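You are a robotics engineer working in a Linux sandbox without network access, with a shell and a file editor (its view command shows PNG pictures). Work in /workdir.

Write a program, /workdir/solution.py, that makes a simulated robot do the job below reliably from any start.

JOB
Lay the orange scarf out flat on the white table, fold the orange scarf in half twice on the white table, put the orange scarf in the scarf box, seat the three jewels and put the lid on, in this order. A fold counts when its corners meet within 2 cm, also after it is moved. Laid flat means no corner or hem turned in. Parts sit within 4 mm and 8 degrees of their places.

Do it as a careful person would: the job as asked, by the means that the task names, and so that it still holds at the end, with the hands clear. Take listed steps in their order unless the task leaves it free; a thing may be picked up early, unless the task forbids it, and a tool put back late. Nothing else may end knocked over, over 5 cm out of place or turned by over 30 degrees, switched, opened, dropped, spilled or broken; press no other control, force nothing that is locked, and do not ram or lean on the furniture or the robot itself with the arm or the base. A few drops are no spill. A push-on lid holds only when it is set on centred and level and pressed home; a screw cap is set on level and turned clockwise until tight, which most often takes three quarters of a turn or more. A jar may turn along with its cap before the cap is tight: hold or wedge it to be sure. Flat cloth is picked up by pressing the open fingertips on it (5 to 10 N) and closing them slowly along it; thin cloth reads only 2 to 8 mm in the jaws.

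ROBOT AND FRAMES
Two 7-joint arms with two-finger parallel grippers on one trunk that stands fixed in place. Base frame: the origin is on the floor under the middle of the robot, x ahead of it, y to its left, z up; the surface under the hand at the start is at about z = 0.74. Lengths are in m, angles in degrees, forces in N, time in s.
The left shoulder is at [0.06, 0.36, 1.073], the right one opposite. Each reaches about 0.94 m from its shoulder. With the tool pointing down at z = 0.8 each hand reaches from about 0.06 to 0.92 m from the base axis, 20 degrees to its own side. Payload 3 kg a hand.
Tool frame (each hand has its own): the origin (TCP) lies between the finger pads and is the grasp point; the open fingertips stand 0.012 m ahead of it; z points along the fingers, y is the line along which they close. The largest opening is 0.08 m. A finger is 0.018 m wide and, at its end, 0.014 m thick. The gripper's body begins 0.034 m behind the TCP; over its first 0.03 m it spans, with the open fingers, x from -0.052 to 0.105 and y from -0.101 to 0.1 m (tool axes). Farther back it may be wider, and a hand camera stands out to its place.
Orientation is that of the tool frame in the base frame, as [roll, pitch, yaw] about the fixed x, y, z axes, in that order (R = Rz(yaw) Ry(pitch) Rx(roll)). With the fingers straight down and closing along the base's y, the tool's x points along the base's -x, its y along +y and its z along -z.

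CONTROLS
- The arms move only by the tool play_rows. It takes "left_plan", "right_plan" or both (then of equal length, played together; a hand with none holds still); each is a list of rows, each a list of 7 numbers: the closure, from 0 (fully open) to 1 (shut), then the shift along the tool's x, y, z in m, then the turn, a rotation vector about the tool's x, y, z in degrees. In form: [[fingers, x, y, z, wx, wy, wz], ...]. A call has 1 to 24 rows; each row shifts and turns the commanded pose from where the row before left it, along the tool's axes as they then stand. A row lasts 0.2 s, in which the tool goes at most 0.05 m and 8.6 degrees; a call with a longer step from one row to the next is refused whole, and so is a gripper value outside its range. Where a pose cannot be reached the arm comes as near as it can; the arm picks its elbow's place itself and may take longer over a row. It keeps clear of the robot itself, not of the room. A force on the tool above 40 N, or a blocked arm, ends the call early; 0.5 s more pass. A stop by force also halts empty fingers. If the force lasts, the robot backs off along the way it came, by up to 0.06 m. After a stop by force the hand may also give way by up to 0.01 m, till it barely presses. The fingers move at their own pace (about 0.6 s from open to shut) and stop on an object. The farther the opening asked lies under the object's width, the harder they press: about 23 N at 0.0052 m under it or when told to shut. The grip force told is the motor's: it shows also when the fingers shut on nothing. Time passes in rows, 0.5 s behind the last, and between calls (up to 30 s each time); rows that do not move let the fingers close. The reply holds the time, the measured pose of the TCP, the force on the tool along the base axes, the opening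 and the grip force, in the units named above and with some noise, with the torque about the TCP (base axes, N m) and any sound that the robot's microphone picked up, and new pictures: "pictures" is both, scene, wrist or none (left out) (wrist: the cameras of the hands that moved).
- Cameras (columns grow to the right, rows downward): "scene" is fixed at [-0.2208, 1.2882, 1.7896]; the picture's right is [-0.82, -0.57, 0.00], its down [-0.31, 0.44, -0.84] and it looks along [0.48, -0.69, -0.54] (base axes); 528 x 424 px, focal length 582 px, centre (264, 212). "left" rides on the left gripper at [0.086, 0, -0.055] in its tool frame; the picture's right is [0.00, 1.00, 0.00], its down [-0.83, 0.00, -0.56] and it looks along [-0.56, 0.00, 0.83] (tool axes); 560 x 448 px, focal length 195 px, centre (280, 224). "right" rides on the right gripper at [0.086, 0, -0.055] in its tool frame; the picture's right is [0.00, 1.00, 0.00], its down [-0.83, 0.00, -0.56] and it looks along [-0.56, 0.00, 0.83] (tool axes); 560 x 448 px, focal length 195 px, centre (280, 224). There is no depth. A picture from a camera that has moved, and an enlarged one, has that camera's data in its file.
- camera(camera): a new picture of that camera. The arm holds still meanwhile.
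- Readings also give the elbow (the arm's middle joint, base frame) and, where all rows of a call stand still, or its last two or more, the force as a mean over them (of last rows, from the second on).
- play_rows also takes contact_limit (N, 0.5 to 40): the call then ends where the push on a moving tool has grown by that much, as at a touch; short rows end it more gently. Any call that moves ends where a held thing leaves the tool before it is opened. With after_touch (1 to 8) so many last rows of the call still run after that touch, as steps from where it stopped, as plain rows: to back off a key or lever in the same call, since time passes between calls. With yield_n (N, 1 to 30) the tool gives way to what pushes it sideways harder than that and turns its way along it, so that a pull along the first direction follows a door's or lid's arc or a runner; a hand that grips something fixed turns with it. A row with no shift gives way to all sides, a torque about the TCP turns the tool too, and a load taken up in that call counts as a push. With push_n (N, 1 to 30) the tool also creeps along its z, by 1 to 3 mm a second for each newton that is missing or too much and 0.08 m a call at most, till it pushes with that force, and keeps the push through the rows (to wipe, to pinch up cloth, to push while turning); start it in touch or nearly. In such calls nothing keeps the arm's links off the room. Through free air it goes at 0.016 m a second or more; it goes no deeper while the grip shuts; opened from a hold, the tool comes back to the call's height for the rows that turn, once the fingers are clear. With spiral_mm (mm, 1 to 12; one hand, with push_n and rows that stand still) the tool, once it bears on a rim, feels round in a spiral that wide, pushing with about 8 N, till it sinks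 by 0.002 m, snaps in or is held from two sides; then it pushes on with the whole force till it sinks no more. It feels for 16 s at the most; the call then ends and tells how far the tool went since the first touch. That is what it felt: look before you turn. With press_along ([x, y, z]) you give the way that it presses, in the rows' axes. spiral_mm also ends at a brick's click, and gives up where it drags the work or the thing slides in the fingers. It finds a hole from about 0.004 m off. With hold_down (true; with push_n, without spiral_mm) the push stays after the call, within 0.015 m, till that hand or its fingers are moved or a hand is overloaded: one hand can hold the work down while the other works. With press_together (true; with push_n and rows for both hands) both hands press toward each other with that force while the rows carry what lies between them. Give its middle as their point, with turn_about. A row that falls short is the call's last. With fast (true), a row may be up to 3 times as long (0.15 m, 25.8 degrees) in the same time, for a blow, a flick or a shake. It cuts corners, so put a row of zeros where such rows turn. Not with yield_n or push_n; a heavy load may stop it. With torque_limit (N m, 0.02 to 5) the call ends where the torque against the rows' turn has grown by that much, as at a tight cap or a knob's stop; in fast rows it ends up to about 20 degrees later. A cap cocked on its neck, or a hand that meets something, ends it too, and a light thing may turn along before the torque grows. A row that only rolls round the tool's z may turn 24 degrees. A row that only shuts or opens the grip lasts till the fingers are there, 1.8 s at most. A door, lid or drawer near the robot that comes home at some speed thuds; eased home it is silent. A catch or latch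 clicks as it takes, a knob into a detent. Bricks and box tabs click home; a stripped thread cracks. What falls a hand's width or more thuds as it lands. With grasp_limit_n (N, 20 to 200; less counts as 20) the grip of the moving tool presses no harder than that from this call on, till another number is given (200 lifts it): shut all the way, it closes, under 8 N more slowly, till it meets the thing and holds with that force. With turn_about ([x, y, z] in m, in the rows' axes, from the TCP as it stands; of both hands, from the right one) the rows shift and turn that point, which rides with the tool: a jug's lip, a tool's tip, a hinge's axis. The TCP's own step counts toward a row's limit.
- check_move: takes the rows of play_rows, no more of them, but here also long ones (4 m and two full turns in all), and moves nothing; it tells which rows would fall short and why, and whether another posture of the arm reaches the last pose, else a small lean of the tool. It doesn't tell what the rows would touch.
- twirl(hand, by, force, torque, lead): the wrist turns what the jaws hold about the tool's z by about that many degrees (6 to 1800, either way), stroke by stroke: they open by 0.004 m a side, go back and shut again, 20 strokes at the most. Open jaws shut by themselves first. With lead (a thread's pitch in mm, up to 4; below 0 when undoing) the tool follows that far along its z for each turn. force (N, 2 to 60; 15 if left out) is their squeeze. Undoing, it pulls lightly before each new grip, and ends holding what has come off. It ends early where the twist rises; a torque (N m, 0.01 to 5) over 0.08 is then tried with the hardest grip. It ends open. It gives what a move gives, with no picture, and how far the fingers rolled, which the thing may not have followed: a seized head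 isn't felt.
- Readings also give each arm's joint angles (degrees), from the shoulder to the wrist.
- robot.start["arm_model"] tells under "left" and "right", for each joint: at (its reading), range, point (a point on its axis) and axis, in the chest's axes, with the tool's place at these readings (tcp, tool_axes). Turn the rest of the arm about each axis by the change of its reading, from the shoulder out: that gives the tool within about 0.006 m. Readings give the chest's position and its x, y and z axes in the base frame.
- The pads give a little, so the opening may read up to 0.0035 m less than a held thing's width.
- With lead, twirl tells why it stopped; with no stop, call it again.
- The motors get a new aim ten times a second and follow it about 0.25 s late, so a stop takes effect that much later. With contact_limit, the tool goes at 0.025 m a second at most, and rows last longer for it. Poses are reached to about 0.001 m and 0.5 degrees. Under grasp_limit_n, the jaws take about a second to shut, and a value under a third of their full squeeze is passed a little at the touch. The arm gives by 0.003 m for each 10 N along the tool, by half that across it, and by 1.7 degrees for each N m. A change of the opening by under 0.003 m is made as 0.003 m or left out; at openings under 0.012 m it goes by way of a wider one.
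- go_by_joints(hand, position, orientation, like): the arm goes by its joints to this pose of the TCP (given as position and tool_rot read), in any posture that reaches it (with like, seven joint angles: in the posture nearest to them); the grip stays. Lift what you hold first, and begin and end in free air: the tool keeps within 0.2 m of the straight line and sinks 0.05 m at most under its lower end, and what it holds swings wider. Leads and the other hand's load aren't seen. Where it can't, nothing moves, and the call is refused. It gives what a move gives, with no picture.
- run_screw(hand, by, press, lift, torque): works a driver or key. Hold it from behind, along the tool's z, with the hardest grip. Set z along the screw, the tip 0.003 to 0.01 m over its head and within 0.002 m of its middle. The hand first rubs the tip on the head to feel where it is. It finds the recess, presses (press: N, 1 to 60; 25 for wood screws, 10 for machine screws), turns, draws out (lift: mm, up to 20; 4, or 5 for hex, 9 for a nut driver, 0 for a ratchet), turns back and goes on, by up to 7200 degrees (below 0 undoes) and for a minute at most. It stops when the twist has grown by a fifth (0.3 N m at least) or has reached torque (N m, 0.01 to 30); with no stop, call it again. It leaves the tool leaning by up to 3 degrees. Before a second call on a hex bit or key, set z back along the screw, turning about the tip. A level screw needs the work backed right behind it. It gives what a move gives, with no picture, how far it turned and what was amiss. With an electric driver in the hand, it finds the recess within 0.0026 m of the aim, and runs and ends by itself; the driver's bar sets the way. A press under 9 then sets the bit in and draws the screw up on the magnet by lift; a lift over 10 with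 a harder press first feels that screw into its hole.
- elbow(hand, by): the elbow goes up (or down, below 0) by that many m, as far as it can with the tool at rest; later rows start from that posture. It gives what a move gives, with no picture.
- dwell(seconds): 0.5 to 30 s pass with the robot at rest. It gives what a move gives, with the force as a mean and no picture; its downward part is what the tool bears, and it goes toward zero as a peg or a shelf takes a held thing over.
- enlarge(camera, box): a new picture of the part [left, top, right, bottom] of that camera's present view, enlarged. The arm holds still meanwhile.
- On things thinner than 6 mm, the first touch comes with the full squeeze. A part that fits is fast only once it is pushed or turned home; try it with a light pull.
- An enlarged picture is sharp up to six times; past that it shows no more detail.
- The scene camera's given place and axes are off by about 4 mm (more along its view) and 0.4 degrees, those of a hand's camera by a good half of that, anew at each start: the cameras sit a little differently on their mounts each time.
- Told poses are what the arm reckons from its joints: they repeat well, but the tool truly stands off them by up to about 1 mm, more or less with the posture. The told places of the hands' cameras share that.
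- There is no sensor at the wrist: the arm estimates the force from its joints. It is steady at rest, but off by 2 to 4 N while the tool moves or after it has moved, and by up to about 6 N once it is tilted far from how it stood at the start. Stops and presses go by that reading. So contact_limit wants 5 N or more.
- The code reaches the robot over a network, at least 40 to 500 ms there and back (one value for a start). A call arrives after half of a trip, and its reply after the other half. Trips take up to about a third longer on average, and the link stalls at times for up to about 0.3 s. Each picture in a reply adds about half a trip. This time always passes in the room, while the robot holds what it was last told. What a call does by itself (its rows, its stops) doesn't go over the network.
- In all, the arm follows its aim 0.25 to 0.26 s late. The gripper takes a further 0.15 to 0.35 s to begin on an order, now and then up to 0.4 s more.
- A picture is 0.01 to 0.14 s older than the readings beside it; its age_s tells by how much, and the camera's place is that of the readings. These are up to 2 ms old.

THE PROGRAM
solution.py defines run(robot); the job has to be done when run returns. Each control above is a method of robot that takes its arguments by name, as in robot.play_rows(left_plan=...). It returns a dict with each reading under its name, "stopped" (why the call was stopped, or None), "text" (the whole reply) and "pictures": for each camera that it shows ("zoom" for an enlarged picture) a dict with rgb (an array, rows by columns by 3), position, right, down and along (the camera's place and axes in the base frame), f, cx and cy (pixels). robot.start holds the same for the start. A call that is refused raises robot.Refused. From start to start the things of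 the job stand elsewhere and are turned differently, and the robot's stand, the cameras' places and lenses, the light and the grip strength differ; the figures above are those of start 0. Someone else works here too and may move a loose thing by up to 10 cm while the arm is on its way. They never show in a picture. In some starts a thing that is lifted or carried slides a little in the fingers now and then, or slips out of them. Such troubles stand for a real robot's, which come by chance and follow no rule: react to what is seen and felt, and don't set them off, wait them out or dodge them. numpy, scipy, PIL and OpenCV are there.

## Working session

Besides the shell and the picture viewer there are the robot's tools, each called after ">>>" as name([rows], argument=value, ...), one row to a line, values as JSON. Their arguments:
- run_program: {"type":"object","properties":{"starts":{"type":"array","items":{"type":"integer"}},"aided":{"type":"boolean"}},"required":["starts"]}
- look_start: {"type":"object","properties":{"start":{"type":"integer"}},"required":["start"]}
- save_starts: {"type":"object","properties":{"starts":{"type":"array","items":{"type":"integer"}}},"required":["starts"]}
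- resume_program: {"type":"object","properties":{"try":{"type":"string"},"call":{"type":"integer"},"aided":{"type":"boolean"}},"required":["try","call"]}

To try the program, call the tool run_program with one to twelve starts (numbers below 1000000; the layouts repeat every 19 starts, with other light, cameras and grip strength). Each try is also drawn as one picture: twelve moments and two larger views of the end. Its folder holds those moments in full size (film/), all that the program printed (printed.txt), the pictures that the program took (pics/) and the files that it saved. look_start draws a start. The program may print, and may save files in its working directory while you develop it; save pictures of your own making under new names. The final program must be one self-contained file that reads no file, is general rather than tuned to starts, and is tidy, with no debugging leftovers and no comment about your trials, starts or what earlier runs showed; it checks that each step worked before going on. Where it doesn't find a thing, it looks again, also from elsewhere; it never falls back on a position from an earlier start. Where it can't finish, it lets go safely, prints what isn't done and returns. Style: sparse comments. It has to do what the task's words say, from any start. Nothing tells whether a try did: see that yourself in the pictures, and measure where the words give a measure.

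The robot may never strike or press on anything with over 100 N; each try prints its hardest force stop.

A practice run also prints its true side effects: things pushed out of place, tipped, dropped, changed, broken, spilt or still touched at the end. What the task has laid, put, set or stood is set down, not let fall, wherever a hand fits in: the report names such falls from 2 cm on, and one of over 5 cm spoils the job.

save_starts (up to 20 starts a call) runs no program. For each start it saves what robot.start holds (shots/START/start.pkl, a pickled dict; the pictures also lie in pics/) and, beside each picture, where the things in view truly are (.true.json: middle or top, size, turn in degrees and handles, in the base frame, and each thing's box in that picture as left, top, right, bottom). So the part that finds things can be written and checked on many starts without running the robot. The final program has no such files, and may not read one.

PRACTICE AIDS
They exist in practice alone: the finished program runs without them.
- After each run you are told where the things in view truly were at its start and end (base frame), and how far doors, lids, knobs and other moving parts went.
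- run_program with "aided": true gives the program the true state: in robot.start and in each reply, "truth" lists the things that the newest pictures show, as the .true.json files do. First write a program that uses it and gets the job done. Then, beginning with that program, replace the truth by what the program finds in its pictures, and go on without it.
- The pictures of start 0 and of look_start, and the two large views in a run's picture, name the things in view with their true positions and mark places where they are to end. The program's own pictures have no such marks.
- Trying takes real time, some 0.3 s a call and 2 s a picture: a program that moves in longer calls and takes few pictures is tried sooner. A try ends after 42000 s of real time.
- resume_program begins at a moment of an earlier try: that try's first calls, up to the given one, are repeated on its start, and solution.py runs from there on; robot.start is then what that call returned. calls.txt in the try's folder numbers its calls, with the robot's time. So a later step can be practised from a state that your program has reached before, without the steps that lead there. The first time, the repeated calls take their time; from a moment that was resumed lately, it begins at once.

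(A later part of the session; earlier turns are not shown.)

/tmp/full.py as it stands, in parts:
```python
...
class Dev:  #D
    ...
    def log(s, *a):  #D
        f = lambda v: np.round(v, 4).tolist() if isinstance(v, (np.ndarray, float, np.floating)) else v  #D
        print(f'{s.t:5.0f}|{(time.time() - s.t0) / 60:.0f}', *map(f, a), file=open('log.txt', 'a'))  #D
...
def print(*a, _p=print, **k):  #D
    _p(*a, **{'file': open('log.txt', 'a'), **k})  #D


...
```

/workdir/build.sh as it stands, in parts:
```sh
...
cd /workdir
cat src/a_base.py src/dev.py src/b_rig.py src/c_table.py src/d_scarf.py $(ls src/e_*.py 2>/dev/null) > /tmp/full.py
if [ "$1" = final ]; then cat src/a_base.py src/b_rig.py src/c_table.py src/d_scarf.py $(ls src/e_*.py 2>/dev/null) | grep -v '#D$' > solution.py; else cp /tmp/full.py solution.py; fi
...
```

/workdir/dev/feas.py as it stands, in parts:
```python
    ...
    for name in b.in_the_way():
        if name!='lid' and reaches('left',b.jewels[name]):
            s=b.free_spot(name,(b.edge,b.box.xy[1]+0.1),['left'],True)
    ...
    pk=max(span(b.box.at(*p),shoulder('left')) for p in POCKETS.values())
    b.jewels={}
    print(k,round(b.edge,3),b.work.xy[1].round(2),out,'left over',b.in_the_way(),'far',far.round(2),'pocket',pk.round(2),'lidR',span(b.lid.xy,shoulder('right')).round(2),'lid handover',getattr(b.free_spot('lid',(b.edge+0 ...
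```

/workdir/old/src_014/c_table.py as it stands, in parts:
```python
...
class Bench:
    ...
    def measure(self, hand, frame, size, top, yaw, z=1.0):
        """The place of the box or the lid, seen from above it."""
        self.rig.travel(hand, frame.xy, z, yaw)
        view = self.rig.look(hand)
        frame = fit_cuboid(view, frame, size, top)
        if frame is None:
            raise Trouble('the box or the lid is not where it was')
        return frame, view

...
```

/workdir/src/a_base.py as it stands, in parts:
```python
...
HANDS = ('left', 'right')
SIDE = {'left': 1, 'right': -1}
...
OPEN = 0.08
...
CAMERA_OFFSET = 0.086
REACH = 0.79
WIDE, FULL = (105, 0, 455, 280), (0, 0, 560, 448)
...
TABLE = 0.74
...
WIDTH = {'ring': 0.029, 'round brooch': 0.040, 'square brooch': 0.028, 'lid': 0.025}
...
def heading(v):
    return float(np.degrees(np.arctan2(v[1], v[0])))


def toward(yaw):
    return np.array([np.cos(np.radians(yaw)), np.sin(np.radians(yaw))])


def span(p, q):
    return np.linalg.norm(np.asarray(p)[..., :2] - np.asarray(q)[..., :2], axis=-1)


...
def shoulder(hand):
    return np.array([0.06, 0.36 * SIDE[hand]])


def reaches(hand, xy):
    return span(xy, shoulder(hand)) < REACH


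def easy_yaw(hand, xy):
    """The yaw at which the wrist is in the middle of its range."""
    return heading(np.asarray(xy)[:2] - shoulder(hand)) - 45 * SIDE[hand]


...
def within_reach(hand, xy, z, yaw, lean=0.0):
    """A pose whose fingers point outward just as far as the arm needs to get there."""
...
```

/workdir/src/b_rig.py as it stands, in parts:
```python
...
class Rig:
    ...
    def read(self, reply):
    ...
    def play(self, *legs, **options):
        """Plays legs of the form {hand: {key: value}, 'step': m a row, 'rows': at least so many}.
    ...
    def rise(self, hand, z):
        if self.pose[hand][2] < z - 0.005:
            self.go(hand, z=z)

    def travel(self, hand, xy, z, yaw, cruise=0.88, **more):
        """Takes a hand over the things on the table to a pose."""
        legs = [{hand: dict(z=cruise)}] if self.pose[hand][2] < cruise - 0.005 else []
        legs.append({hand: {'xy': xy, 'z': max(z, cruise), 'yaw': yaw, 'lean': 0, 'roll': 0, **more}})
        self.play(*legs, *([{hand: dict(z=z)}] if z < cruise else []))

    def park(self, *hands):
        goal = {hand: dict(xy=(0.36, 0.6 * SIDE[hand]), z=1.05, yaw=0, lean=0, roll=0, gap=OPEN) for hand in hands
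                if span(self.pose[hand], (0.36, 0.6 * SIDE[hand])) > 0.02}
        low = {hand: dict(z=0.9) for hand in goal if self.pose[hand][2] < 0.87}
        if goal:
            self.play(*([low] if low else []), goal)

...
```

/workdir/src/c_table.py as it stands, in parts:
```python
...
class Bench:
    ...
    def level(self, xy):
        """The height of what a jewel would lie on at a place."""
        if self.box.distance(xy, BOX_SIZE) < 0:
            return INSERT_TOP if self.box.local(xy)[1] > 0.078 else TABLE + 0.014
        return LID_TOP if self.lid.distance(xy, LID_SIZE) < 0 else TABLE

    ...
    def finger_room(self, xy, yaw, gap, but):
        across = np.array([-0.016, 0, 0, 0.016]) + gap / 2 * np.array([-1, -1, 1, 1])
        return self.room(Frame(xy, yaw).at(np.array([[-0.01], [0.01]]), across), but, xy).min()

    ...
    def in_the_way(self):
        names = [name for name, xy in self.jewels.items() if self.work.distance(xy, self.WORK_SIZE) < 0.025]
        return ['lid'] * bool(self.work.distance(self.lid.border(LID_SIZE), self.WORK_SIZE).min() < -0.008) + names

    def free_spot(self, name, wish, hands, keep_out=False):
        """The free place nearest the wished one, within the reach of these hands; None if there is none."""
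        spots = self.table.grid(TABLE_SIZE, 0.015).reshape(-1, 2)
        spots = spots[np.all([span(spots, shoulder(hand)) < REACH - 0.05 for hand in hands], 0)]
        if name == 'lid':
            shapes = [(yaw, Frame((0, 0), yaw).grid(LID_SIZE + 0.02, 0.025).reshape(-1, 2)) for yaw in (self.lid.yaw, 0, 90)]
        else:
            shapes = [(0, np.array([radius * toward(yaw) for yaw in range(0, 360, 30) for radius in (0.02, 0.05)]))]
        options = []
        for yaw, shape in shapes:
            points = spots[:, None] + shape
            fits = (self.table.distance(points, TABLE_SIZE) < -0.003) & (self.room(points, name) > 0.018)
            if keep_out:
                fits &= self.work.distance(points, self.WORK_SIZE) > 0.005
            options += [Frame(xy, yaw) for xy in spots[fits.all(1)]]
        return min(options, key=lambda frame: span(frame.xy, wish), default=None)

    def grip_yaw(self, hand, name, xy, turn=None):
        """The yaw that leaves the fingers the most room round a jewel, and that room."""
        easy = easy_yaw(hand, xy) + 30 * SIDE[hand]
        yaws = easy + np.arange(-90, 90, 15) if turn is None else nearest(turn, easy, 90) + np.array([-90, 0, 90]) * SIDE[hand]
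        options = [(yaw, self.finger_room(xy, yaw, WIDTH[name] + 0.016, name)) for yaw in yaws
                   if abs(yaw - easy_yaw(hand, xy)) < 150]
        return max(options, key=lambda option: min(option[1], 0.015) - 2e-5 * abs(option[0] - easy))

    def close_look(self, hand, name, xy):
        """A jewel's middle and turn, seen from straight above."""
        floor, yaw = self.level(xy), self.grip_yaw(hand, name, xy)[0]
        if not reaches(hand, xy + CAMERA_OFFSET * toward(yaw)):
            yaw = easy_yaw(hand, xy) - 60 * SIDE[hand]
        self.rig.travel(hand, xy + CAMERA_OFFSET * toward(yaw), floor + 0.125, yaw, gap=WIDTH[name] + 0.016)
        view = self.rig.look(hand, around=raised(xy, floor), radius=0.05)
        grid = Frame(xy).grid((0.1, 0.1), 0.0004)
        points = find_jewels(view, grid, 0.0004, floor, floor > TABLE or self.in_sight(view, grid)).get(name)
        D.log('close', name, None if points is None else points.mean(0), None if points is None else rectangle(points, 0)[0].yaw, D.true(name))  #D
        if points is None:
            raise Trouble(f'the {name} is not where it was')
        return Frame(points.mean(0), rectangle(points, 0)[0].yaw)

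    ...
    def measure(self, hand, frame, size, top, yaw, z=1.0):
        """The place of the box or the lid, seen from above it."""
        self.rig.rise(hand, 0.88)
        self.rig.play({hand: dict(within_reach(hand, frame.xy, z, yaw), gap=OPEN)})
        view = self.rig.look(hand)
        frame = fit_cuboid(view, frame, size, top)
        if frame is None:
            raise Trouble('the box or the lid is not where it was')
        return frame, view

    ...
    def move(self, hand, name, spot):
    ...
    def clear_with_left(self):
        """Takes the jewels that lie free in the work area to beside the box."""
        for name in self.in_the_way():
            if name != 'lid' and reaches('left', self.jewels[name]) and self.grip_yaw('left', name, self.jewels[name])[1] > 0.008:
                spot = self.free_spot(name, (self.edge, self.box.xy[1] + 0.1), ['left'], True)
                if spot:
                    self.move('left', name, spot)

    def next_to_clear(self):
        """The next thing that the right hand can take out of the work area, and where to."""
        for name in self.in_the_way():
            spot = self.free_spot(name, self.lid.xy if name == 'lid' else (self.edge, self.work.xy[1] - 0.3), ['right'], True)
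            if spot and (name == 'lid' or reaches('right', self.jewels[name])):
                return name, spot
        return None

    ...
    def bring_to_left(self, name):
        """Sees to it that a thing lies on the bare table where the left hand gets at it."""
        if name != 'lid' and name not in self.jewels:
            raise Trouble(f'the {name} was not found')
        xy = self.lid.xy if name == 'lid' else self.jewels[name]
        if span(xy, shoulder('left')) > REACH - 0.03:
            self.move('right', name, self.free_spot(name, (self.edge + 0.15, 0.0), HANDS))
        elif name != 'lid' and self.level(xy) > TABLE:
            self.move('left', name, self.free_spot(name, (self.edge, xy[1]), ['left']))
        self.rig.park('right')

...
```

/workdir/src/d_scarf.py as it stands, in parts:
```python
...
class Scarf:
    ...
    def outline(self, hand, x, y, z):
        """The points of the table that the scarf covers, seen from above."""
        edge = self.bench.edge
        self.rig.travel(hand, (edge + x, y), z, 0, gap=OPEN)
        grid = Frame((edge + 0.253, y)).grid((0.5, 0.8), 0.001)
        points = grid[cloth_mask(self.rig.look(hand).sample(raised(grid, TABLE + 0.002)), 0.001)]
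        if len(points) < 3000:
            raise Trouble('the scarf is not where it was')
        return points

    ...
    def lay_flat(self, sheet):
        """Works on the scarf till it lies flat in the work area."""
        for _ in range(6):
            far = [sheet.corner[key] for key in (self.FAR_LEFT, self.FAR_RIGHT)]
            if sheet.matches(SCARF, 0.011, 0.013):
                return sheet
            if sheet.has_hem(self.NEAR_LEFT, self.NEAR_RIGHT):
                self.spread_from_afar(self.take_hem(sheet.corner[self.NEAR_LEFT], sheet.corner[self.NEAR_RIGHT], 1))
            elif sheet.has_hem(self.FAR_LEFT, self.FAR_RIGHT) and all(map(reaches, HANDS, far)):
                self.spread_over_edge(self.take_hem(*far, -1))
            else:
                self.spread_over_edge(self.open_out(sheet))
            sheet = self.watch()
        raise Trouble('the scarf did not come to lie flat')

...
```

```bash
cd /workdir && python3 - <<'EOF'
p='src/a_base.py'; s=open(p).read()
s=s.replace("""def reaches(hand, xy):
    return span(xy, shoulder(hand)) < REACH
""","""def reaches(hand, xy, beyond=0.0):
    \"\"\"Whether a hand gets to a place on the table with its fingers down; tilted, it gets a little beyond.\"\"\"
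    return span(xy, shoulder(hand)) < REACH + beyond
""").replace("REACH = 0.79","REACH = 0.785")
open(p,'w').write(s)
p='src/c_table.py'; s=open(p).read()
s=s.replace("np.all([span(spots, shoulder(hand)) < REACH - 0.05 for hand in hands], 0)","np.all([reaches(hand, spots, -0.04) for hand in hands], 0)")
s=s.replace("""        options = [(yaw, self.finger_room(xy, yaw, WIDTH[name] + 0.016, name)) for yaw in yaws
                   if abs(yaw - easy_yaw(hand, xy)) < 150]
""","""        leeway = 135 if reaches(hand, xy) else 46
        options = [(yaw, self.finger_room(xy, yaw, WIDTH[name] + 0.016, name)) for yaw in yaws
                   if abs(yaw - heading(xy - shoulder(hand)) + 0.3 * (leeway - 46) * SIDE[hand]) < leeway]
""")
s=s.replace("""        self.rig.travel(hand, xy + CAMERA_OFFSET * toward(yaw), floor + 0.125, yaw, gap=WIDTH[name] + 0.016)
""","""        self.rig.travel(hand, xy + CAMERA_OFFSET * toward(yaw), floor + 0.125, yaw, WIDTH[name] + 0.016)
""")
s=s.replace("if name != 'lid' and reaches('left', self.jewels[name]) and","if name != 'lid' and reaches('left', self.jewels[name], 0.04) and")
s=s.replace("reaches('right', self.jewels[name]))","reaches('right', self.jewels[name], 0.07))")
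s=s.replace("""        if span(xy, shoulder('left')) > REACH - 0.03:
            self.move('right', name, self.free_spot(name, (self.edge + 0.15, 0.0), HANDS))
        elif name != 'lid' and self.level(xy) > TABLE:
""","""        if not reaches('left', xy, -0.02) and xy[1] < 0:
            self.move('right', name, self.free_spot(name, (self.edge + 0.15, 0.0), HANDS))
        elif name != 'lid' and (self.level(xy) > TABLE or not reaches('left', xy)):
""")
s=s.replace("""        self.rig.rise(hand, 0.88)
        self.rig.play({hand: dict(within_reach(hand, frame.xy, z, yaw), gap=OPEN)})
""","""        self.rig.travel(hand, frame.xy, z, yaw)
""")
open(p,'w').write(s)
p='src/b_rig.py'; s=open(p).read()
a=s.index("    def travel("); b=s.index("    def park(")
s=s[:a]+'''    def travel(self, hand, xy, z, yaw, gap=OPEN):
        """Takes a hand over the things on the table to a pose."""
        legs = [{hand: dict(z=0.87)}] if self.pose[hand][2] < 0.86 else []
        self.play(*legs, {hand: dict(within_reach(hand, xy, z, yaw), gap=gap)})

'''+s[b:]
open(p,'w').write(s)
p='src/d_scarf.py'; s=open(p).read()
s=s.replace("self.rig.travel(hand, (edge + x, y), z, 0, gap=OPEN)","self.rig.travel(hand, (edge + x, y), z, 0)")
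s=s.replace("all(map(reaches, HANDS, far))","all(map(reaches, HANDS, far, (0.03, 0.03)))")
open(p,'w').write(s)
p='dev/feas.py'; s=open(p).read()
s=s.replace("reaches('left',b.jewels[name])","reaches('left',b.jewels[name],0.04)").replace("    b.jewels={}\n","    left=b.in_the_way(); far_j={n:round(min(span(p,shoulder(h)) for h in HANDS),2) for n,p in b.jewels.items() if min(span(p,shoulder(h)) for h in HANDS)>.76}; b.jewels={}\n")
s=s[:s.index("    print(k,round")]+"    print(k,out,'left over',left,far_j)\n"
open(p,'w').write(s)
EOF
./build.sh; cd /tmp/w; python3 /workdir/dev/feas.py;  python3 /workdir/dev/mock.py 0 1 2 3 5 6 7 8 10 11 12 13 14 15 16 17 18 2>&1 | tail -30
```

```text
1279 solution.py
0 ['Lri', 'Lro', 'lid0.07'] left over [] {}
1 ['Lri', 'Lsq', 'lid0.04'] left over [] {}
2 ['Lri', 'lid0.11'] left over [] {}
3 ['Lri', 'Lro', 'Lsq'] left over [] {}
4 ['Lri', 'Lsq'] left over [] {}
5 ['Lri', 'Lsq', 'lid0.01'] left over [] {}
6 ['Lri', 'Lro', 'Lsq'] left over [] {}
7 ['Lri', 'Lro', 'lid0.14'] left over [] {}
8 ['Lri', 'lid0.11'] left over [] {}
9 ['Lri', 'Lsq'] left over [] {}
10 ['Lro'] left over [] {}
11 ['Lri', 'Lsq', 'lid0.04'] left over [] {}
12 ['Lri', 'Lro', 'Lsq', 'lid0.04'] left over [] {}
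13 ['Lro', 'lid0.05'] left over [] {}
14 ['Lri', 'Lsq'] left over [] {}
15 ['Lri', 'Lsq', 'lid0.16'] left over [] {}
16 ['Lri', 'Lsq', 'lid0.10'] left over [] {}
17 ['Lri', 'Lro', 'lid0.08'] left over [] {}
18 ['Lri', 'Lro', 'Lsq'] left over [] {}
0 ok 328 493 {}
1 ok 331 497 {}
2 ok 305 500 {}
3 ok 326 470 {}
5 ok 331 502 {}
6 ok 326 466 {}
7 ok 332 496 {}
8 ok 309 480 {}
10 ok 283 454 {}
11 ok 329 492 {}
12 ok 349 484 {}
13 ok 305 477 {}
14 ok 302 475 {}
15 ok 330 491 {}
16 ok 331 499 {}
17 ok 327 499 {'pinchl': np.float64(0.716)}
18 ok 326 471 {}
```

>>> run_program(starts=[19,20,21,23,24,26,28,29,31,34,35,36], aided=true)

```text
start 19: the program ran to its end; ended at 504 s after 205 calls; force stops 0; side effects: gift scarf is still touched; picture: runs/015_start19/film.png
truly, at the start (base frame, m): orange scarf middle [0.652, 0.003, 0.756], its own corners [[0.654, 0.109, 0.741], [0.726, 0.046, 0.741], [0.629, -0.033, 0.773], [0.673, 0.074, 0.767]], 25% lying open; white table top [0.685, 0.04, 0.74], turned 0.0 degrees; scarf box inside top [0.602, 0.358, 0.744], turned -65.0 degrees; scarf box middle [0.614, 0.333, 0.763], turned -155.0 degrees; scarf box lid middle [0.762, -0.361, 0.761], turned 109.0 degrees; scarf ring middle [0.499, -0.017, 0.752], turned -67.0 degrees; round brooch middle [0.484, -0.106, 0.749], turned -86.0 degrees; square brooch middle [0.507, -0.329, 0.749], turned 110.0 degrees
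truly, at the end (base frame, m): orange scarf middle [0.737, -0.068, 0.822], its own corners [[0.813, -0.246, 0.745], [0.82, 0.08, 0.741], [0.716, 0.102, 0.955], [0.715, -0.224, 0.949]], 40% lying open; white table top [0.685, 0.04, 0.74], turned 0.0 degrees; scarf box inside top [0.602, 0.358, 0.744], turned -65.0 degrees; scarf box middle [0.614, 0.333, 0.763], turned -155.0 degrees; scarf box lid middle [0.766, -0.423, 0.761], turned 90.0 degrees; scarf ring middle [0.512, 0.611, 0.752], turned -66.0 degrees; round brooch middle [0.497, 0.522, 0.749], turned -86.0 degrees; square brooch middle [0.507, -0.329, 0.749], turned 110.0 degrees; leaflet middle [1.057, 0.04, 0.923], turned -90.0 degrees

start 20: the program ran to its end; ended at 491 s after 225 calls; force stops 1, the hardest at 40 N; side effects: gift scarf is still touched; picture: runs/015_start20/film.png
truly, at the start (base frame, m): orange scarf middle [0.543, 0.06, 0.764], its own corners [[0.542, 0.173, 0.741], [0.622, 0.086, 0.741], [0.506, 0.031, 0.765], [0.564, 0.115, 0.782]], 19% lying open; white table top [0.635, 0.09, 0.74], turned 0.0 degrees; scarf box inside top [0.688, 0.38, 0.744], turned -8.0 degrees; scarf box middle [0.716, 0.376, 0.763], turned -98.0 degrees; scarf box lid middle [0.68, -0.291, 0.761], turned -72.0 degrees; scarf ring middle [0.416, 0.143, 0.752], turned 15.0 degrees; round brooch middle [0.462, -0.359, 0.749], turned -123.0 degrees; square brooch middle [0.429, 0.007, 0.749], turned 51.0 degrees
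truly, at the end (base frame, m): orange scarf middle [0.527, 0.036, 0.753], its own corners [[0.561, 0.098, 0.744], [0.482, -0.057, 0.764], [0.59, -0.077, 0.751], [0.488, -0.019, 0.77]], 18% lying open; white table top [0.635, 0.09, 0.74], turned 0.0 degrees; scarf box inside top [0.688, 0.38, 0.744], turned -8.0 degrees; scarf box middle [0.716, 0.376, 0.763], turned -98.0 degrees; scarf box lid middle [0.687, -0.328, 0.761], turned -88.0 degrees; scarf ring middle [0.446, 0.481, 0.752], turned 22.0 degrees; round brooch middle [0.462, -0.359, 0.749], turned -123.0 degrees; square brooch middle [0.446, 0.39, 0.749], turned 51.0 degrees

start 21: the program ran to its end; ended at 484 s after 232 calls; force stops 1, the hardest at 40 N; side effects: none; picture: runs/015_start21/film.png
truly, at the start (base frame, m): orange scarf middle [0.553, 0.088, 0.762], its own corners [[0.536, 0.191, 0.741], [0.618, 0.127, 0.741], [0.529, 0.06, 0.761], [0.563, 0.158, 0.783]], 20% lying open; white table top [0.635, 0.09, 0.74], turned 0.0 degrees; scarf box inside top [0.71, 0.357, 0.744], turned 139.0 degrees; scarf box middle [0.689, 0.376, 0.763], turned 49.0 degrees; scarf box lid middle [0.732, -0.268, 0.761], turned 92.0 degrees; scarf ring middle [0.54, -0.116, 0.752], turned -127.0 degrees; round brooch middle [0.49, -0.31, 0.749], turned -172.0 degrees; square brooch middle [0.463, -0.427, 0.749], turned 36.0 degrees
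truly, at the end (base frame, m): orange scarf middle [0.411, -0.159, 0.752], its own corners [[0.38, -0.143, 0.644], [0.461, -0.251, 0.758], [0.432, -0.188, 0.75], [0.474, -0.092, 0.748]], 16% lying open; white table top [0.635, 0.09, 0.74], turned 0.0 degrees; scarf box inside top [0.71, 0.357, 0.744], turned 139.0 degrees; scarf box middle [0.689, 0.376, 0.763], turned 49.0 degrees; scarf box lid middle [0.718, -0.362, 0.761], turned 92.0 degrees; scarf ring middle [0.449, 0.478, 0.752], turned -130.0 degrees; round brooch middle [0.49, -0.31, 0.749], turned -172.0 degrees; square brooch middle [0.463, -0.427, 0.749], turned 36.0 degrees

start 23: the program ran to its end; ended at 406 s after 167 calls; force stops 0; side effects: gift scarf is still touched; picture: runs/015_start23/film.png
truly, at the start (base frame, m): orange scarf middle [0.623, -0.068, 0.763], its own corners [[0.599, 0.03, 0.741], [0.697, -0.021, 0.741], [0.637, -0.115, 0.763], [0.63, -0.011, 0.787]], 21% lying open; white table top [0.635, -0.06, 0.74], turned 0.0 degrees; scarf box inside top [0.694, 0.276, 0.744], turned 84.0 degrees; scarf box middle [0.697, 0.304, 0.763], turned -6.0 degrees; scarf box lid middle [0.673, -0.494, 0.761], turned -119.0 degrees; round brooch middle [0.414, -0.364, 0.749], turned -45.0 degrees; square brooch middle [0.525, -0.24, 0.749], turned -16.0 degrees
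truly, at the end (base frame, m): orange scarf middle [0.689, 0.015, 0.767], its own corners [[0.745, 0.096, 0.872], [0.673, 0.124, 0.741], [0.534, -0.098, 0.754], [0.682, 0.015, 0.741]], 30% lying open; white table top [0.635, -0.06, 0.74], turned 0.0 degrees; scarf box inside top [0.694, 0.276, 0.744], turned 84.0 degrees; scarf box middle [0.697, 0.304, 0.763], turned -6.0 degrees; scarf box lid middle [0.673, -0.494, 0.761], turned -119.0 degrees; scarf ring middle [0.449, -0.447, 0.752], turned -107.0 degrees; round brooch middle [0.414, -0.364, 0.749], turned -45.0 degrees; square brooch middle [0.449, 0.409, 0.749], turned -16.0 degrees; leaflet middle [1.007, -0.06, 0.923], turned -90.0 degrees

start 24: the program ran to its end; ended at 454 s after 205 calls; force stops 0; side effects: gift scarf is still touched; picture: runs/015_start24/film.png
truly, at the start (base frame, m): orange scarf middle [0.629, -0.106, 0.763], its own corners [[0.613, 0.015, 0.741], [0.693, -0.059, 0.746], [0.597, -0.141, 0.752], [0.646, -0.048, 0.783]], 21% lying open; white table top [0.685, -0.01, 0.74], turned 0.0 degrees; scarf box inside top [0.725, 0.383, 0.744], turned -68.0 degrees; scarf box middle [0.736, 0.357, 0.763], turned -158.0 degrees; scarf box lid middle [0.683, -0.386, 0.761], turned -25.0 degrees; scarf ring middle [0.479, -0.114, 0.752], turned 82.0 degrees; round brooch middle [0.454, -0.557, 0.749], turned -5.0 degrees; square brooch middle [0.468, -0.266, 0.749], turned 56.0 degrees
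truly, at the end (base frame, m): orange scarf middle [0.546, 0.044, 0.761], its own corners [[0.573, 0.045, 0.742], [0.512, 0.023, 0.752], [0.559, -0.075, 0.766], [0.562, 0.035, 0.757]], 17% lying open; white table top [0.685, -0.01, 0.74], turned 0.0 degrees; scarf box inside top [0.725, 0.383, 0.744], turned -68.0 degrees; scarf box middle [0.736, 0.357, 0.763], turned -158.0 degrees; scarf box lid middle [0.678, -0.389, 0.761], turned 91.0 degrees; scarf ring middle [0.498, 0.451, 0.752], turned 82.0 degrees; round brooch middle [0.454, -0.557, 0.749], turned -5.0 degrees; square brooch middle [0.498, 0.539, 0.749], turned 56.0 degrees

start 26: the program ran to its end; ended at 472 s after 213 calls; force stops 0; side effects: gift scarf is still touched; picture: runs/015_start26/film.png
truly, at the start (base frame, m): orange scarf middle [0.616, 0.0, 0.763], its own corners [[0.624, 0.125, 0.741], [0.702, 0.049, 0.741], [0.566, -0.035, 0.75], [0.618, 0.042, 0.793]], 20% lying open; white table top [0.685, 0.04, 0.74], turned 0.0 degrees; scarf box inside top [0.66, 0.328, 0.744], turned 23.0 degrees; scarf box middle [0.686, 0.339, 0.763], turned -67.0 degrees; scarf box lid middle [0.763, -0.255, 0.761], turned 80.0 degrees; scarf ring middle [0.782, 0.023, 0.752], turned -125.0 degrees; round brooch middle [0.515, -0.177, 0.749], turned -75.0 degrees; square brooch middle [0.475, -0.343, 0.749], turned -76.0 degrees
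truly, at the end (base frame, m): orange scarf middle [0.52, 0.061, 1.054], its own corners [[0.56, 0.105, 0.827], [0.522, 0.017, 0.993], [0.543, 0.019, 1.282], [0.526, 0.032, 0.979]], 8% lying open; white table top [0.685, 0.04, 0.74], turned 0.0 degrees; scarf box inside top [0.66, 0.328, 0.744], turned 23.0 degrees; scarf box middle [0.686, 0.339, 0.763], turned -67.0 degrees; scarf box lid middle [0.769, -0.398, 0.761], turned 90.0 degrees; scarf ring middle [0.498, 0.457, 0.752], turned -125.0 degrees; round brooch middle [0.498, 0.546, 0.749], turned -75.0 degrees; square brooch middle [0.475, -0.343, 0.749], turned -76.0 degrees

start 28: the program ran to its end; ended at 481 s after 216 calls; force stops 2, the hardest at 40 N; side effects: gift scarf is still touched; picture: runs/015_start28/film.png
truly, at the start (base frame, m): orange scarf middle [0.586, 0.075, 0.762], its own corners [[0.602, 0.199, 0.741], [0.679, 0.111, 0.741], [0.544, 0.047, 0.765], [0.608, 0.141, 0.78]], 19% lying open; scarf box inside top [0.599, 0.387, 0.744], turned 5.0 degrees; scarf box middle [0.626, 0.389, 0.763], turned -85.0 degrees; scarf box lid middle [0.661, -0.293, 0.761], turned 94.0 degrees; scarf ring middle [0.509, 0.12, 0.752], turned -118.0 degrees; round brooch middle [0.478, -0.457, 0.749], turned -90.0 degrees; square brooch middle [0.647, 0.023, 0.749], turned 83.0 degrees
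truly, at the end (base frame, m): orange scarf middle [0.499, 0.076, 0.843], its own corners [[0.489, 0.049, 0.741], [0.409, 0.067, 0.745], [0.527, 0.033, 0.911], [0.522, 0.063, 0.838]], 11% lying open; white table top [0.635, 0.09, 0.74], turned 0.0 degrees; scarf box inside top [0.599, 0.387, 0.744], turned 5.0 degrees; scarf box middle [0.626, 0.389, 0.763], turned -85.0 degrees; scarf box lid middle [0.661, -0.293, 0.761], turned 94.0 degrees; scarf ring middle [0.447, 0.551, 0.752], turned 102.0 degrees; round brooch middle [0.478, -0.457, 0.749], turned -90.0 degrees; square brooch middle [0.447, -0.274, 0.749], turned 83.0 degrees

start 29: the program ran to its end; ended at 428 s after 178 calls; force stops 0; side effects: none; picture: runs/015_start29/film.png
truly, at the start (base frame, m): orange scarf middle [0.601, -0.034, 0.759], its own corners [[0.602, 0.106, 0.741], [0.679, 0.024, 0.741], [0.535, -0.069, 0.743], [0.608, 0.03, 0.794]], 21% lying open; white table top [0.635, 0.04, 0.74], turned 0.0 degrees; scarf box inside top [0.737, 0.391, 0.744], turned 117.0 degrees; scarf box middle [0.725, 0.416, 0.763], turned 27.0 degrees; scarf box lid middle [0.684, -0.374, 0.761], turned -30.0 degrees; scarf ring middle [0.432, -0.225, 0.752], turned 99.0 degrees; round brooch middle [0.475, -0.143, 0.749], turned 83.0 degrees; square brooch middle [0.445, -0.373, 0.749], turned -102.0 degrees
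truly, at the end (base frame, m): orange scarf middle [0.563, 0.05, 0.759], its own corners [[0.595, 0.097, 0.741], [0.603, 0.033, 0.764], [0.575, 0.007, 0.74], [0.631, 0.002, 0.749]], 15% lying open; white table top [0.635, 0.04, 0.74], turned 0.0 degrees; scarf box inside top [0.737, 0.391, 0.744], turned 117.0 degrees; scarf box middle [0.725, 0.416, 0.763], turned 27.0 degrees; scarf box lid middle [0.684, -0.374, 0.761], turned -30.0 degrees; scarf ring middle [0.432, -0.225, 0.752], turned 99.0 degrees; round brooch middle [0.447, 0.516, 0.749], turned 83.0 degrees; square brooch middle [0.445, -0.373, 0.749], turned -102.0 degrees

start 31: the program ran to its end; ended at 451 s after 201 calls; force stops 0; side effects: none; picture: runs/015_start31/film.png
truly, at the start (base frame, m): orange scarf middle [0.566, -0.1, 0.763], its own corners [[0.574, 0.025, 0.741], [0.652, -0.051, 0.741], [0.516, -0.135, 0.75], [0.568, -0.058, 0.793]], 20% lying open; white table top [0.635, -0.06, 0.74], turned 0.0 degrees; scarf box inside top [0.659, 0.209, 0.744], turned 11.0 degrees; scarf box middle [0.686, 0.214, 0.763], turned -79.0 degrees; scarf box lid middle [0.688, -0.461, 0.761], turned -30.0 degrees; scarf ring middle [0.459, -0.026, 0.752], turned 102.0 degrees; round brooch middle [0.44, -0.128, 0.749], turned 3.0 degrees; square brooch middle [0.425, -0.219, 0.749], turned -38.0 degrees
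truly, at the end (base frame, m): orange scarf middle [0.508, -0.13, 0.763], its own corners [[0.523, -0.061, 0.741], [0.572, -0.131, 0.741], [0.527, -0.168, 0.74], [0.478, -0.026, 0.741]], 21% lying open; white table top [0.635, -0.06, 0.74], turned 0.0 degrees; scarf box inside top [0.659, 0.209, 0.744], turned 11.0 degrees; scarf box middle [0.686, 0.214, 0.763], turned -79.0 degrees; scarf box lid middle [0.688, -0.497, 0.761], turned 90.0 degrees; scarf ring middle [0.464, 0.173, 0.752], turned 102.0 degrees; round brooch middle [0.448, 0.312, 0.749], turned 0.0 degrees; square brooch middle [0.464, 0.402, 0.749], turned -38.0 degrees

start 34: the program ran to its end; ended at 488 s after 201 calls; force stops 1, the hardest at 40 N; side effects: gift scarf is still touched; picture: runs/015_start34/film.png
truly, at the start (base frame, m): orange scarf middle [0.566, 0.05, 0.763], its own corners [[0.574, 0.175, 0.741], [0.652, 0.099, 0.741], [0.516, 0.015, 0.75], [0.568, 0.092, 0.793]], 20% lying open; white table top [0.635, 0.09, 0.74], turned 0.0 degrees; scarf box inside top [0.652, 0.372, 0.744], turned -157.0 degrees; scarf box middle [0.626, 0.361, 0.763], turned 113.0 degrees; scarf box lid middle [0.661, -0.229, 0.761], turned 97.0 degrees; scarf ring middle [0.412, -0.158, 0.752], turned -131.0 degrees; round brooch middle [0.507, -0.418, 0.749], turned -106.0 degrees; square brooch middle [0.44, -0.063, 0.749], turned -128.0 degrees
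truly, at the end (base frame, m): orange scarf middle [0.68, 0.07, 0.768], its own corners [[0.657, 0.063, 0.741], [0.528, -0.052, 0.747], [0.636, 0.056, 0.741], [0.75, 0.136, 0.847]], 29% lying open; white table top [0.635, 0.09, 0.74], turned 0.0 degrees; scarf box inside top [0.652, 0.372, 0.744], turned -157.0 degrees; scarf box middle [0.626, 0.361, 0.763], turned 113.0 degrees; scarf box lid middle [0.686, -0.364, 0.761], turned 99.0 degrees; scarf ring middle [0.447, 0.58, 0.752], turned -133.0 degrees; round brooch middle [0.507, -0.418, 0.749], turned -106.0 degrees; square brooch middle [0.446, 0.49, 0.749], turned 51.0 degrees; leaflet middle [1.007, 0.09, 0.923], turned -90.0 degrees

start 35: the program ran to its end; ended at 474 s after 203 calls; force stops 1, the hardest at 51 N; side effects: gift scarf is still touched; picture: runs/015_start35/film.png
truly, at the start (base frame, m): orange scarf middle [0.634, -0.006, 0.761], its own corners [[0.633, 0.096, 0.741], [0.718, 0.047, 0.741], [0.602, -0.068, 0.767], [0.615, 0.049, 0.759]], 21% lying open; white table top [0.685, -0.01, 0.74], turned 0.0 degrees; scarf box inside top [0.65, 0.323, 0.744], turned -58.0 degrees; scarf box middle [0.665, 0.299, 0.763], turned -148.0 degrees; scarf box lid middle [0.755, -0.36, 0.761], turned -44.0 degrees; scarf ring middle [0.529, -0.051, 0.752], turned -2.0 degrees; round brooch middle [0.509, -0.43, 0.749], turned -14.0 degrees; square brooch middle [0.46, -0.169, 0.749], turned -103.0 degrees
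truly, at the end (base frame, m): orange scarf middle [0.624, -0.03, 0.763], its own corners [[0.519, -0.024, 0.757], [0.638, -0.045, 0.741], [0.583, -0.113, 0.741], [0.616, 0.019, 0.747]], 15% lying open; white table top [0.685, -0.01, 0.74], turned 0.0 degrees; scarf box inside top [0.65, 0.323, 0.744], turned -58.0 degrees; scarf box middle [0.665, 0.299, 0.763], turned -148.0 degrees; scarf box lid middle [0.756, -0.461, 0.761], turned 90.0 degrees; scarf ring middle [0.499, 0.454, 0.752], turned -7.0 degrees; round brooch middle [0.509, -0.43, 0.749], turned -14.0 degrees; square brooch middle [0.501, 0.545, 0.749], turned -103.0 degrees

start 36: the program ran to its end; ended at 467 s after 203 calls; force stops 0; side effects: gift scarf is still touched; picture: runs/015_start36/film.png
truly, at the start (base frame, m): orange scarf middle [0.565, -0.026, 0.759], its own corners [[0.608, 0.077, 0.741], [0.654, -0.004, 0.741], [0.517, -0.048, 0.771], [0.578, 0.024, 0.774]], 20% lying open; white table top [0.685, -0.06, 0.74], turned 0.0 degrees; scarf box inside top [0.743, 0.292, 0.744], turned -71.0 degrees; scarf box middle [0.752, 0.266, 0.763], turned -161.0 degrees; scarf box lid middle [0.754, -0.402, 0.761], turned 89.0 degrees; scarf ring middle [0.487, -0.216, 0.752], turned 30.0 degrees; round brooch middle [0.511, -0.282, 0.749], turned -122.0 degrees; square brooch middle [0.496, -0.482, 0.749], turned 162.0 degrees
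truly, at the end (base frame, m): orange scarf middle [0.738, -0.042, 0.76], its own corners [[0.816, 0.038, 0.83], [0.626, -0.056, 0.741], [0.566, -0.183, 0.741], [0.768, -0.019, 0.74]], 27% lying open; white table top [0.685, -0.06, 0.74], turned 0.0 degrees; scarf box inside top [0.743, 0.292, 0.744], turned -71.0 degrees; scarf box middle [0.752, 0.266, 0.763], turned -161.0 degrees; scarf box lid middle [0.752, -0.487, 0.761], turned 89.0 degrees; scarf ring middle [0.512, 0.279, 0.752], turned 32.0 degrees; round brooch middle [0.497, 0.368, 0.749], turned -119.0 degrees; square brooch middle [0.496, -0.482, 0.749], turned 162.0 degrees; leaflet middle [1.057, -0.06, 0.923], turned -90.0 degrees
```

```bash
cd /workdir && cat > dev/lg.sh <<'EOF'
#!/bin/bash
# lg.sh run "starts" pattern width
for s in $2; do echo "== $s"; grep -E "${3:-.}" runs/$1_start$s/log.txt | sed 's/\([^0-9]\)0\.\([0-9]\)/\1.\2/g; s/, /,/g; s/^ *//' | cut -c1-${4:-200}; done
EOF
dev/lg.sh 015 "19 20 21 23" "watch|trail|taut|apex|pinched|TROUBLE|hem|layer|CRASH|While" 135
```

```text
== 19
80|3 watch [.1464,.279] .0313 -5.0694 [.042,.0381,.0414,.022] [0,1,0,0] [[.654,.109,.741],[.726,.046,.741],[.629,-.033,.773],[.673,.074
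90|4 pinched {'left': .0024} [[.657,.11,.741],[.726,.046,.741],[.617,-.042,.771],[.674,.071,.765]] .23
138|15 trail [.5915,-.0572] 34.5626 .2876 [[.583,-.056,.741],[.723,.002,.771],[.831,.114,.844],[.684,-.01,.752]] .3
147|17 pinched {'right': .0} [[.585,-.057,.741],[.717,-.006,.773],[.831,.114,.845],[.675,-.019,.753]] .3
Trying again: the trailing corner was not pinched.
147|17 TROUBLE the trailing corner was not pinched ['run','fold_and_pack','lay_flat','open_out','take_trailing_corner'] {'left': [.8,.0
177|21 watch [.2194,.1553] .0232 -35.4699 [.0045,.0531,.0569,.0144] [0,1,0,0] [[.646,-.063,.741],[.53,-.054,.743],[.616,.007,.763],[.58
186|23 pinched {'left': .0019} [[.646,-.063,.741],[.53,-.054,.743],[.611,.013,.772],[.589,-.082,.741]] .18
201|25 trail [.6895,-.1082] 76.7099 .3713 [[.614,-.034,.741],[.783,.041,.74],[.842,.094,.858],[.66,-.007,.741]] .23
210|26 pinched {'right': .0019} [[.613,-.052,.741],[.777,.034,.74],[.843,.094,.858],[.655,-.023,.741]] .23
217|27 taut .21 .3559 {'left': .0027,'right': .0019}
228|30 apex [.6045,.0318] 52.1131 .3267 -171.2282 .4138 (8,3,.016) [[.524,-.275,.744],[.59,.051,.741],[.381,.06,.596],[.531,-.145,.741]
241|32 pinched {'left': .0} [[.527,-.262,.744],[.593,.064,.741],[.375,.058,.596],[.529,-.144,.741]] .51
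248|33 apex [.6085,.0468] 53.1036 .3411 -167.592 .4074 (8,0,.028) [[.527,-.263,.744],[.593,.064,.741],[.378,.059,.595],[.529,-.144,.741
256|34 pinched {'left': .0022} [[.53,-.257,.744],[.576,.041,.745],[.376,.059,.596],[.529,-.143,.742]] .49
262|36 taut .28 .3485 {'left': .0019,'right': .0019}
281|38 watch [.3553,.3595] .1024 26.0124 [.0054,.0125,.031,.1399] [1,1,0,0] [[.716,-.149,.741],[.776,.13,.748],[.484,.016,.741],[.639,-
296|40 pinched {'left': .0019,'right': .0022} [[.716,-.15,.741],[.773,.127,.742],[.499,.021,.763],[.655,-.288,.763]] .77
318|42 watch [.3572,.3575] .1207 -.7538 [.0049,.0123,.0253,.0234] [1,1,0,1] [[.79,-.229,.745],[.784,.095,.741],[.455,.117,.742],[.455,-
336|44 pinched {'left': .0022,'right': .0022} [[.776,-.23,.746],[.769,.094,.741],[.477,.12,.765],[.473,-.227,.767]] .9
358|47 watch [.3557,.36] .1195 -2.8624 [.0075,.0224,.0242,.0237] [1,1,0,1] [[.779,-.242,.745],[.783,.082,.741],[.459,.115,.743],[.456,-
373|49 pinched {'left': .0022,'right': .0024} [[.758,-.248,.745],[.767,.08,.741],[.478,.107,.774],[.476,-.23,.764]] .88
397|52 watch [.3516,.3553] .1172 -2.1211 [.001,.0142,.0269,.0307] [1,1,0,0] [[.766,-.248,.744],[.779,.078,.741],[.453,.113,.752],[.449,
413|55 pinched {'left': .0022,'right': .0024} [[.753,-.245,.744],[.761,.08,.741],[.469,.111,.773],[.466,-.22,.766]] .89
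434|58 watch [.3524,.3565] .1179 -2.283 [.0039,.0179,.0276,.0238] [1,1,0,0] [[.766,-.24,.744],[.769,.086,.741],[.442,.112,.747],[.445,-
445|59 pinched {'left': .0022,'right': .0024} [[.747,-.239,.744],[.75,.087,.741],[.462,.115,.762],[.461,-.222,.763]] .89
466|62 watch [.3491,.3559] .1164 -1.5482 [.0064,.0189,.0279,.0256] [1,1,0,0] [[.766,-.235,.744],[.768,.091,.741],[.447,.116,.741],[.454
466|62 TROUBLE the scarf did not come to lie flat ['run','fold_and_pack','lay_flat'] {'left': [.54,-.058,1.129,.001,.1,.3],'right': [.3
479|63 watch [.348,.3556] .1164 -1.7014 [.0062,.0194,.0261,.0237] [1,1,0,0] [[.766,-.235,.744],[.768,.091,.741],[.447,.116,.741],[.454,
496|65 pinched {'left': .0019,'right': .0024} [[.751,-.235,.744],[.75,.091,.741],[.466,.109,.769],[.467,-.22,.762]] .89
== 20
77|3 watch [.1353,.2676] .0267 -15.5241 [.03,.0379,.0463,.0504] [1,0,0,0] [[.542,.173,.741],[.622,.086,.741],[.506,.031,.765],[.564,.11
86|5 pinched {'left': .002} [[.545,.199,.762],[.623,.086,.741],[.506,.031,.764],[.556,.124,.791]] .19
131|15 trail [.4825,.0577] 7.9054 .2404 [[.734,.207,.85],[.629,.179,.741],[.478,.059,.741],[.612,.159,.745]] .29
134|15 TROUBLE stopped in row 7 (left hand): the arm was blocked (arm near the other arm); the commanded pose is now the measured one [
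164|20 watch [.151,.2469] .0262 18.9111 [.0675,.0449,.0096,.025] [0,0,1,0] [[.528,.141,.741],[.522,.043,.741],[.533,.042,.741],[.493,.0
174|21 pinched {'left': .002} [[.548,.139,.762],[.522,.043,.741],[.533,.042,.741],[.493,.027,.74]] .2
202|26 trail [.4775,.0497] 15.6663 .253 [[.749,.181,.847],[.636,.175,.741],[.473,.05,.741],[.613,.173,.741]] .31
206|26 TROUBLE a hand did not reach its pose ['run','fold_and_pack','lay_flat','open_out','take_trailing_corner','pinch','play'] {'left
236|30 watch [.1333,.257] .0267 -8.4889 [.0385,.0352,.0349,.0382] [0,1,0,0] [[.573,.13,.753],[.525,.054,.741],[.545,-.007,.741],[.539,.
253|31 pinched {'left': .0027} [[.577,.126,.748],[.524,.054,.74],[.544,-.009,.741],[.535,.051,.743]] .19
278|36 TROUBLE a hand did not reach its pose ['run','fold_and_pack','lay_flat','open_out','take_trailing_corner','haul','play'] {'left'
304|39 watch [.1576,.2142] .0224 -27.6884 [.0427,.0397,.0322,.0094] [1,1,0,0] [[.535,-.04,.746],[.485,.026,.741],[.579,.051,.75],[.508,
318|41 pinched {'left': .0034} [[.52,-.042,.778],[.482,.022,.741],[.579,.051,.75],[.508,.133,.757]] .17
346|46 trail [.4865,.0197] 45.4974 .151 [[.758,.176,.867],[.594,.095,.754],[.485,.02,.741],[.681,.095,.741]] .27
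349|46 TROUBLE a hand did not reach its pose ['run','fold_and_pack','lay_flat','open_out','take_trailing_corner','pinch','play'] {'left
While letting go: a hand did not reach its pose.
While letting go: a hand did not reach its pose.
While letting go: a hand did not reach its pose.
373|49 watch [.3846,.1617] .0389 21.3998 [.1007,.0043,.0476,.0376] [0,0,0,0] [[.796,.139,.741],[.594,.095,.754],[.485,.02,.741],[.681,.
385|50 pinched {'left': .002} [[.796,.139,.741],[.596,.094,.76],[.49,.021,.763],[.682,.093,.741]] .3
415|56 trail [.4525,.0137] 40.9158 .2469 [[.444,.017,.741],[.576,.095,.745],[.759,.17,.851],[.574,.088,.746]] .28
428|58 pinched {'right': .002} [[.448,.03,.749],[.554,.079,.745],[.759,.17,.851],[.553,.072,.745]] .28
435|60 taut .321 .4767 {'left': .0027,'right': .0024}
447|62 TROUBLE the scarf is not where it was ['run','fold_and_pack','lay_flat','open_out','take_apex','outline'] {'left': [.509,.112,1.
478|65 watch [.1341,.2375] .0233 1.8476 [.0218,.0317,.043,.0091] [0,0,0,0] [[.561,.098,.744],[.482,-.057,.764],[.594,-.071,.756],[.488,
== 21
45|2 TROUBLE the ring was missed ['run','fold_and_pack','clear_with_left','move','take_jewel','grip'] {'left': [.54,-.116,.765,-59.601,
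87|3 watch [.1565,.2784] .0297 -1.1344 [.0532,.0477,.0574,.0368] [1,0,0,0] [[.536,.191,.741],[.618,.127,.741],[.529,.06,.761],[.563,.15
97|5 pinched {'left': .009} [[.552,.203,.765],[.618,.127,.741],[.529,.06,.762],[.563,.16,.785]] .2
143|14 trail [.4595,.0255] 3.9386 .2315 [[.752,.132,.85],[.617,.12,.741],[.459,.027,.741],[.606,.047,.745]] .28
157|17 pinched {'right': .0021} [[.752,.131,.849],[.608,.118,.741],[.481,.031,.762],[.594,.043,.745]] .27
166|19 taut .2919 .4771 {'left': .0091,'right': .0021}
176|22 apex [.5555,-.0195] 48.6792 .2994 -171.33 .3039 (15,0,.016) [[.389,.161,.632],[.556,-.017,.745],[.355,-.245,.768],[.378,-.116,.7
191|24 pinched {'left': .0021} [[.389,.161,.632],[.543,-.029,.759],[.355,-.245,.768],[.376,-.114,.745]] .39
196|25 taut .28 .3091 {'left': .0021,'right': .002}
216|26 watch [.3649,.3539] .1229 1.1146 [.0094,.015,.0104,.0144] [1,1,1,1] [[.395,.15,.741],[.745,.149,.742],[.747,-.182,.742],[.413,-.
233|29 pinched {'left': .0021,'right': .0022} [[.417,.151,.761],[.726,.155,.743],[.733,-.186,.741],[.429,-.185,.783]] .91
255|31 watch [.356,.3569] .1229 -1.0051 [.0121,.0085,.0081,.0138] [0,1,1,0] [[.398,.16,.741],[.738,.154,.744],[.732,-.192,.741],[.39,-.
269|33 pinched {'left': .0017} [[.398,.16,.741],[.727,.132,.766],[.733,-.19,.741],[.39,-.186,.752]] .94
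278|34 TROUBLE a hand did not reach its pose ['run','fold_and_pack','lay_flat','open_out','take_trailing_corner','haul','play'] {'left'
305|37 watch [.1705,.2343] .0297 33.8637 [.0348,.0089,.0254,.0574] [1,1,1,0] [[.492,.0,.742],[.555,.061,.743],[.516,-.062,.741],[.606,-
314|38 pinched {'left': .0027} [[.493,.001,.743],[.553,.062,.768],[.515,-.062,.741],[.606,-.132,.741]] .23
325|40 TROUBLE a hand did not reach its pose ['run','fold_and_pack','lay_flat','open_out','take_trailing_corner','haul','play'] {'left'
While letting go: a hand did not reach its pose.
While letting go: a hand did not reach its pose.
While letting go: a hand did not reach its pose.
346|42 TROUBLE a hand did not reach its pose ['run','fold_and_pack','watch','outline','travel','play'] {'left': [.498,-.08,1.191,.2,.1,
361|43 TROUBLE a hand did not reach its pose ['run','fold_and_pack','watch','outline','travel','play'] {'left': [.548,-.056,1.176,.2,-.
375|43 TROUBLE a hand did not reach its pose ['run','fold_and_pack','watch','outline','travel','play'] {'left': [.516,-.078,1.155,.2,.1
388|44 TROUBLE a hand did not reach its pose ['run','fold_and_pack','watch','outline','travel','play'] {'left': [.497,-.081,1.192,.099,
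401|44 TROUBLE a hand did not reach its pose ['run','fold_and_pack','watch','outline','travel','play'] {'left': [.552,-.052,1.177,-.1,-
414|45 TROUBLE a hand did not reach its pose ['run','fold_and_pack','watch','outline','travel','play'] {'left': [.516,-.08,1.155,.2,.0,
426|45 TROUBLE a hand did not reach its pose ['run','fold_and_pack','watch','outline','travel','play'] {'left': [.495,-.083,1.189,.1,-.
439|45 TROUBLE a hand did not reach its pose ['run','fold_and_pack','watch','outline','travel','play'] {'left': [.554,-.049,1.179,-.1,.
451|46 TROUBLE a hand did not reach its pose ['run','fold_and_pack','watch','outline','travel','play'] {'left': [.517,-.078,1.157,-.1,.
463|46 TROUBLE a hand did not reach its pose ['run','fold_and_pack','watch','outline','travel','play'] {'left': [.496,-.081,1.19,-.1,.0
477|47 TROUBLE a hand did not reach its pose ['run','fold_and_pack','watch','outline','travel','play'] {'left': [.551,-.052,1.177,.3,.2
== 23
62|3 watch [.1534,.2885] .0316 7.2061 [.0357,.0402,.0546,.0555] [0,0,0,0] [[.599,.03,.741],[.697,-.021,.741],[.637,-.115,.763],[.63,-.0
77|5 pinched {'left': .0032} [[.617,.022,.762],[.699,-.022,.741],[.637,-.114,.762],[.628,-.009,.785]] .2
126|16 trail [.4935,-.0384] 8.9709 .1494 [[.767,.072,.848],[.636,.036,.748],[.492,-.038,.741],[.613,.041,.745]] .29
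136|19 pinched {'right': .0018} [[.767,.072,.848],[.616,.029,.748],[.514,-.052,.76],[.593,.035,.746]] .29
145|22 taut .2643 .4334 {'left': .0035,'right': .0018}
157|25 TROUBLE the scarf is not where it was ['run','fold_and_pack','lay_flat','open_out','take_apex','outline'] {'left': [.511,.016,1.
189|27 watch [.1369,.2221] .0237 -13.7363 [.0354,.0334,.0294,.0341] [0,0,0,0] [[.557,-.079,.741],[.516,-.029,.74],[.546,.021,.758],[.52
201|28 pinched {'left': .0024} [[.557,-.08,.741],[.516,-.029,.741],[.529,.039,.777],[.525,-.081,.748]] .18
217|32 trail [.5195,-.0274] 1.0279 .2562 [[.513,-.036,.744],[.614,.028,.749],[.738,.103,.863],[.72,.11,.742]] .27
227|35 pinched {'right': .0021} [[.54,-.028,.758],[.593,.022,.751],[.738,.103,.863],[.707,.105,.742]] .26
236|37 taut .2394 .4274 {'left': .0032,'right': .0021}
247|40 TROUBLE the scarf is not where it was ['run','fold_and_pack','lay_flat','open_out','take_apex','outline'] {'left': [.513,.017,1.
278|43 watch [.1434,.252] .0261 -11.7882 [.043,.073,.0342,.0312] [1,1,0,1] [[.547,.067,.762],[.526,.024,.741],[.568,-.141,.741],[.494,-
295|46 pinched {'left': .0028} [[.535,.057,.789],[.534,.025,.741],[.566,-.141,.741],[.493,-.12,.756]] .2
328|52 trail [.5205,-.1144] 38.8253 .2746 [[.746,.091,.876],[.668,.122,.741],[.519,-.115,.743],[.718,-.08,.742]] .35
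337|55 pinched {'right': .0} [[.746,.091,.876],[.661,.116,.741],[.514,-.117,.741],[.704,-.091,.742]] .35
Trying again: the trailing corner was not pinched.
337|55 TROUBLE the trailing corner was not pinched ['run','fold_and_pack','lay_flat','open_out','take_trailing_corner'] {'left': [.751,
370|59 watch [.1812,.1905] .0263 -36.4309 [.0147,.032,.061,.0164] [1,0,0,1] [[.541,.035,.76],[.524,-.021,.74],[.563,-.115,.741],[.59,-.
380|60 pinched {'left': .0028} [[.535,.03,.785],[.513,-.034,.74],[.563,-.116,.741],[.59,-.133,.76]] .21
396|64 trail [.5225,-.0954] 38.0507 .335 [[.745,.096,.872],[.679,.128,.741],[.518,-.097,.754],[.693,.022,.741]] .31
```

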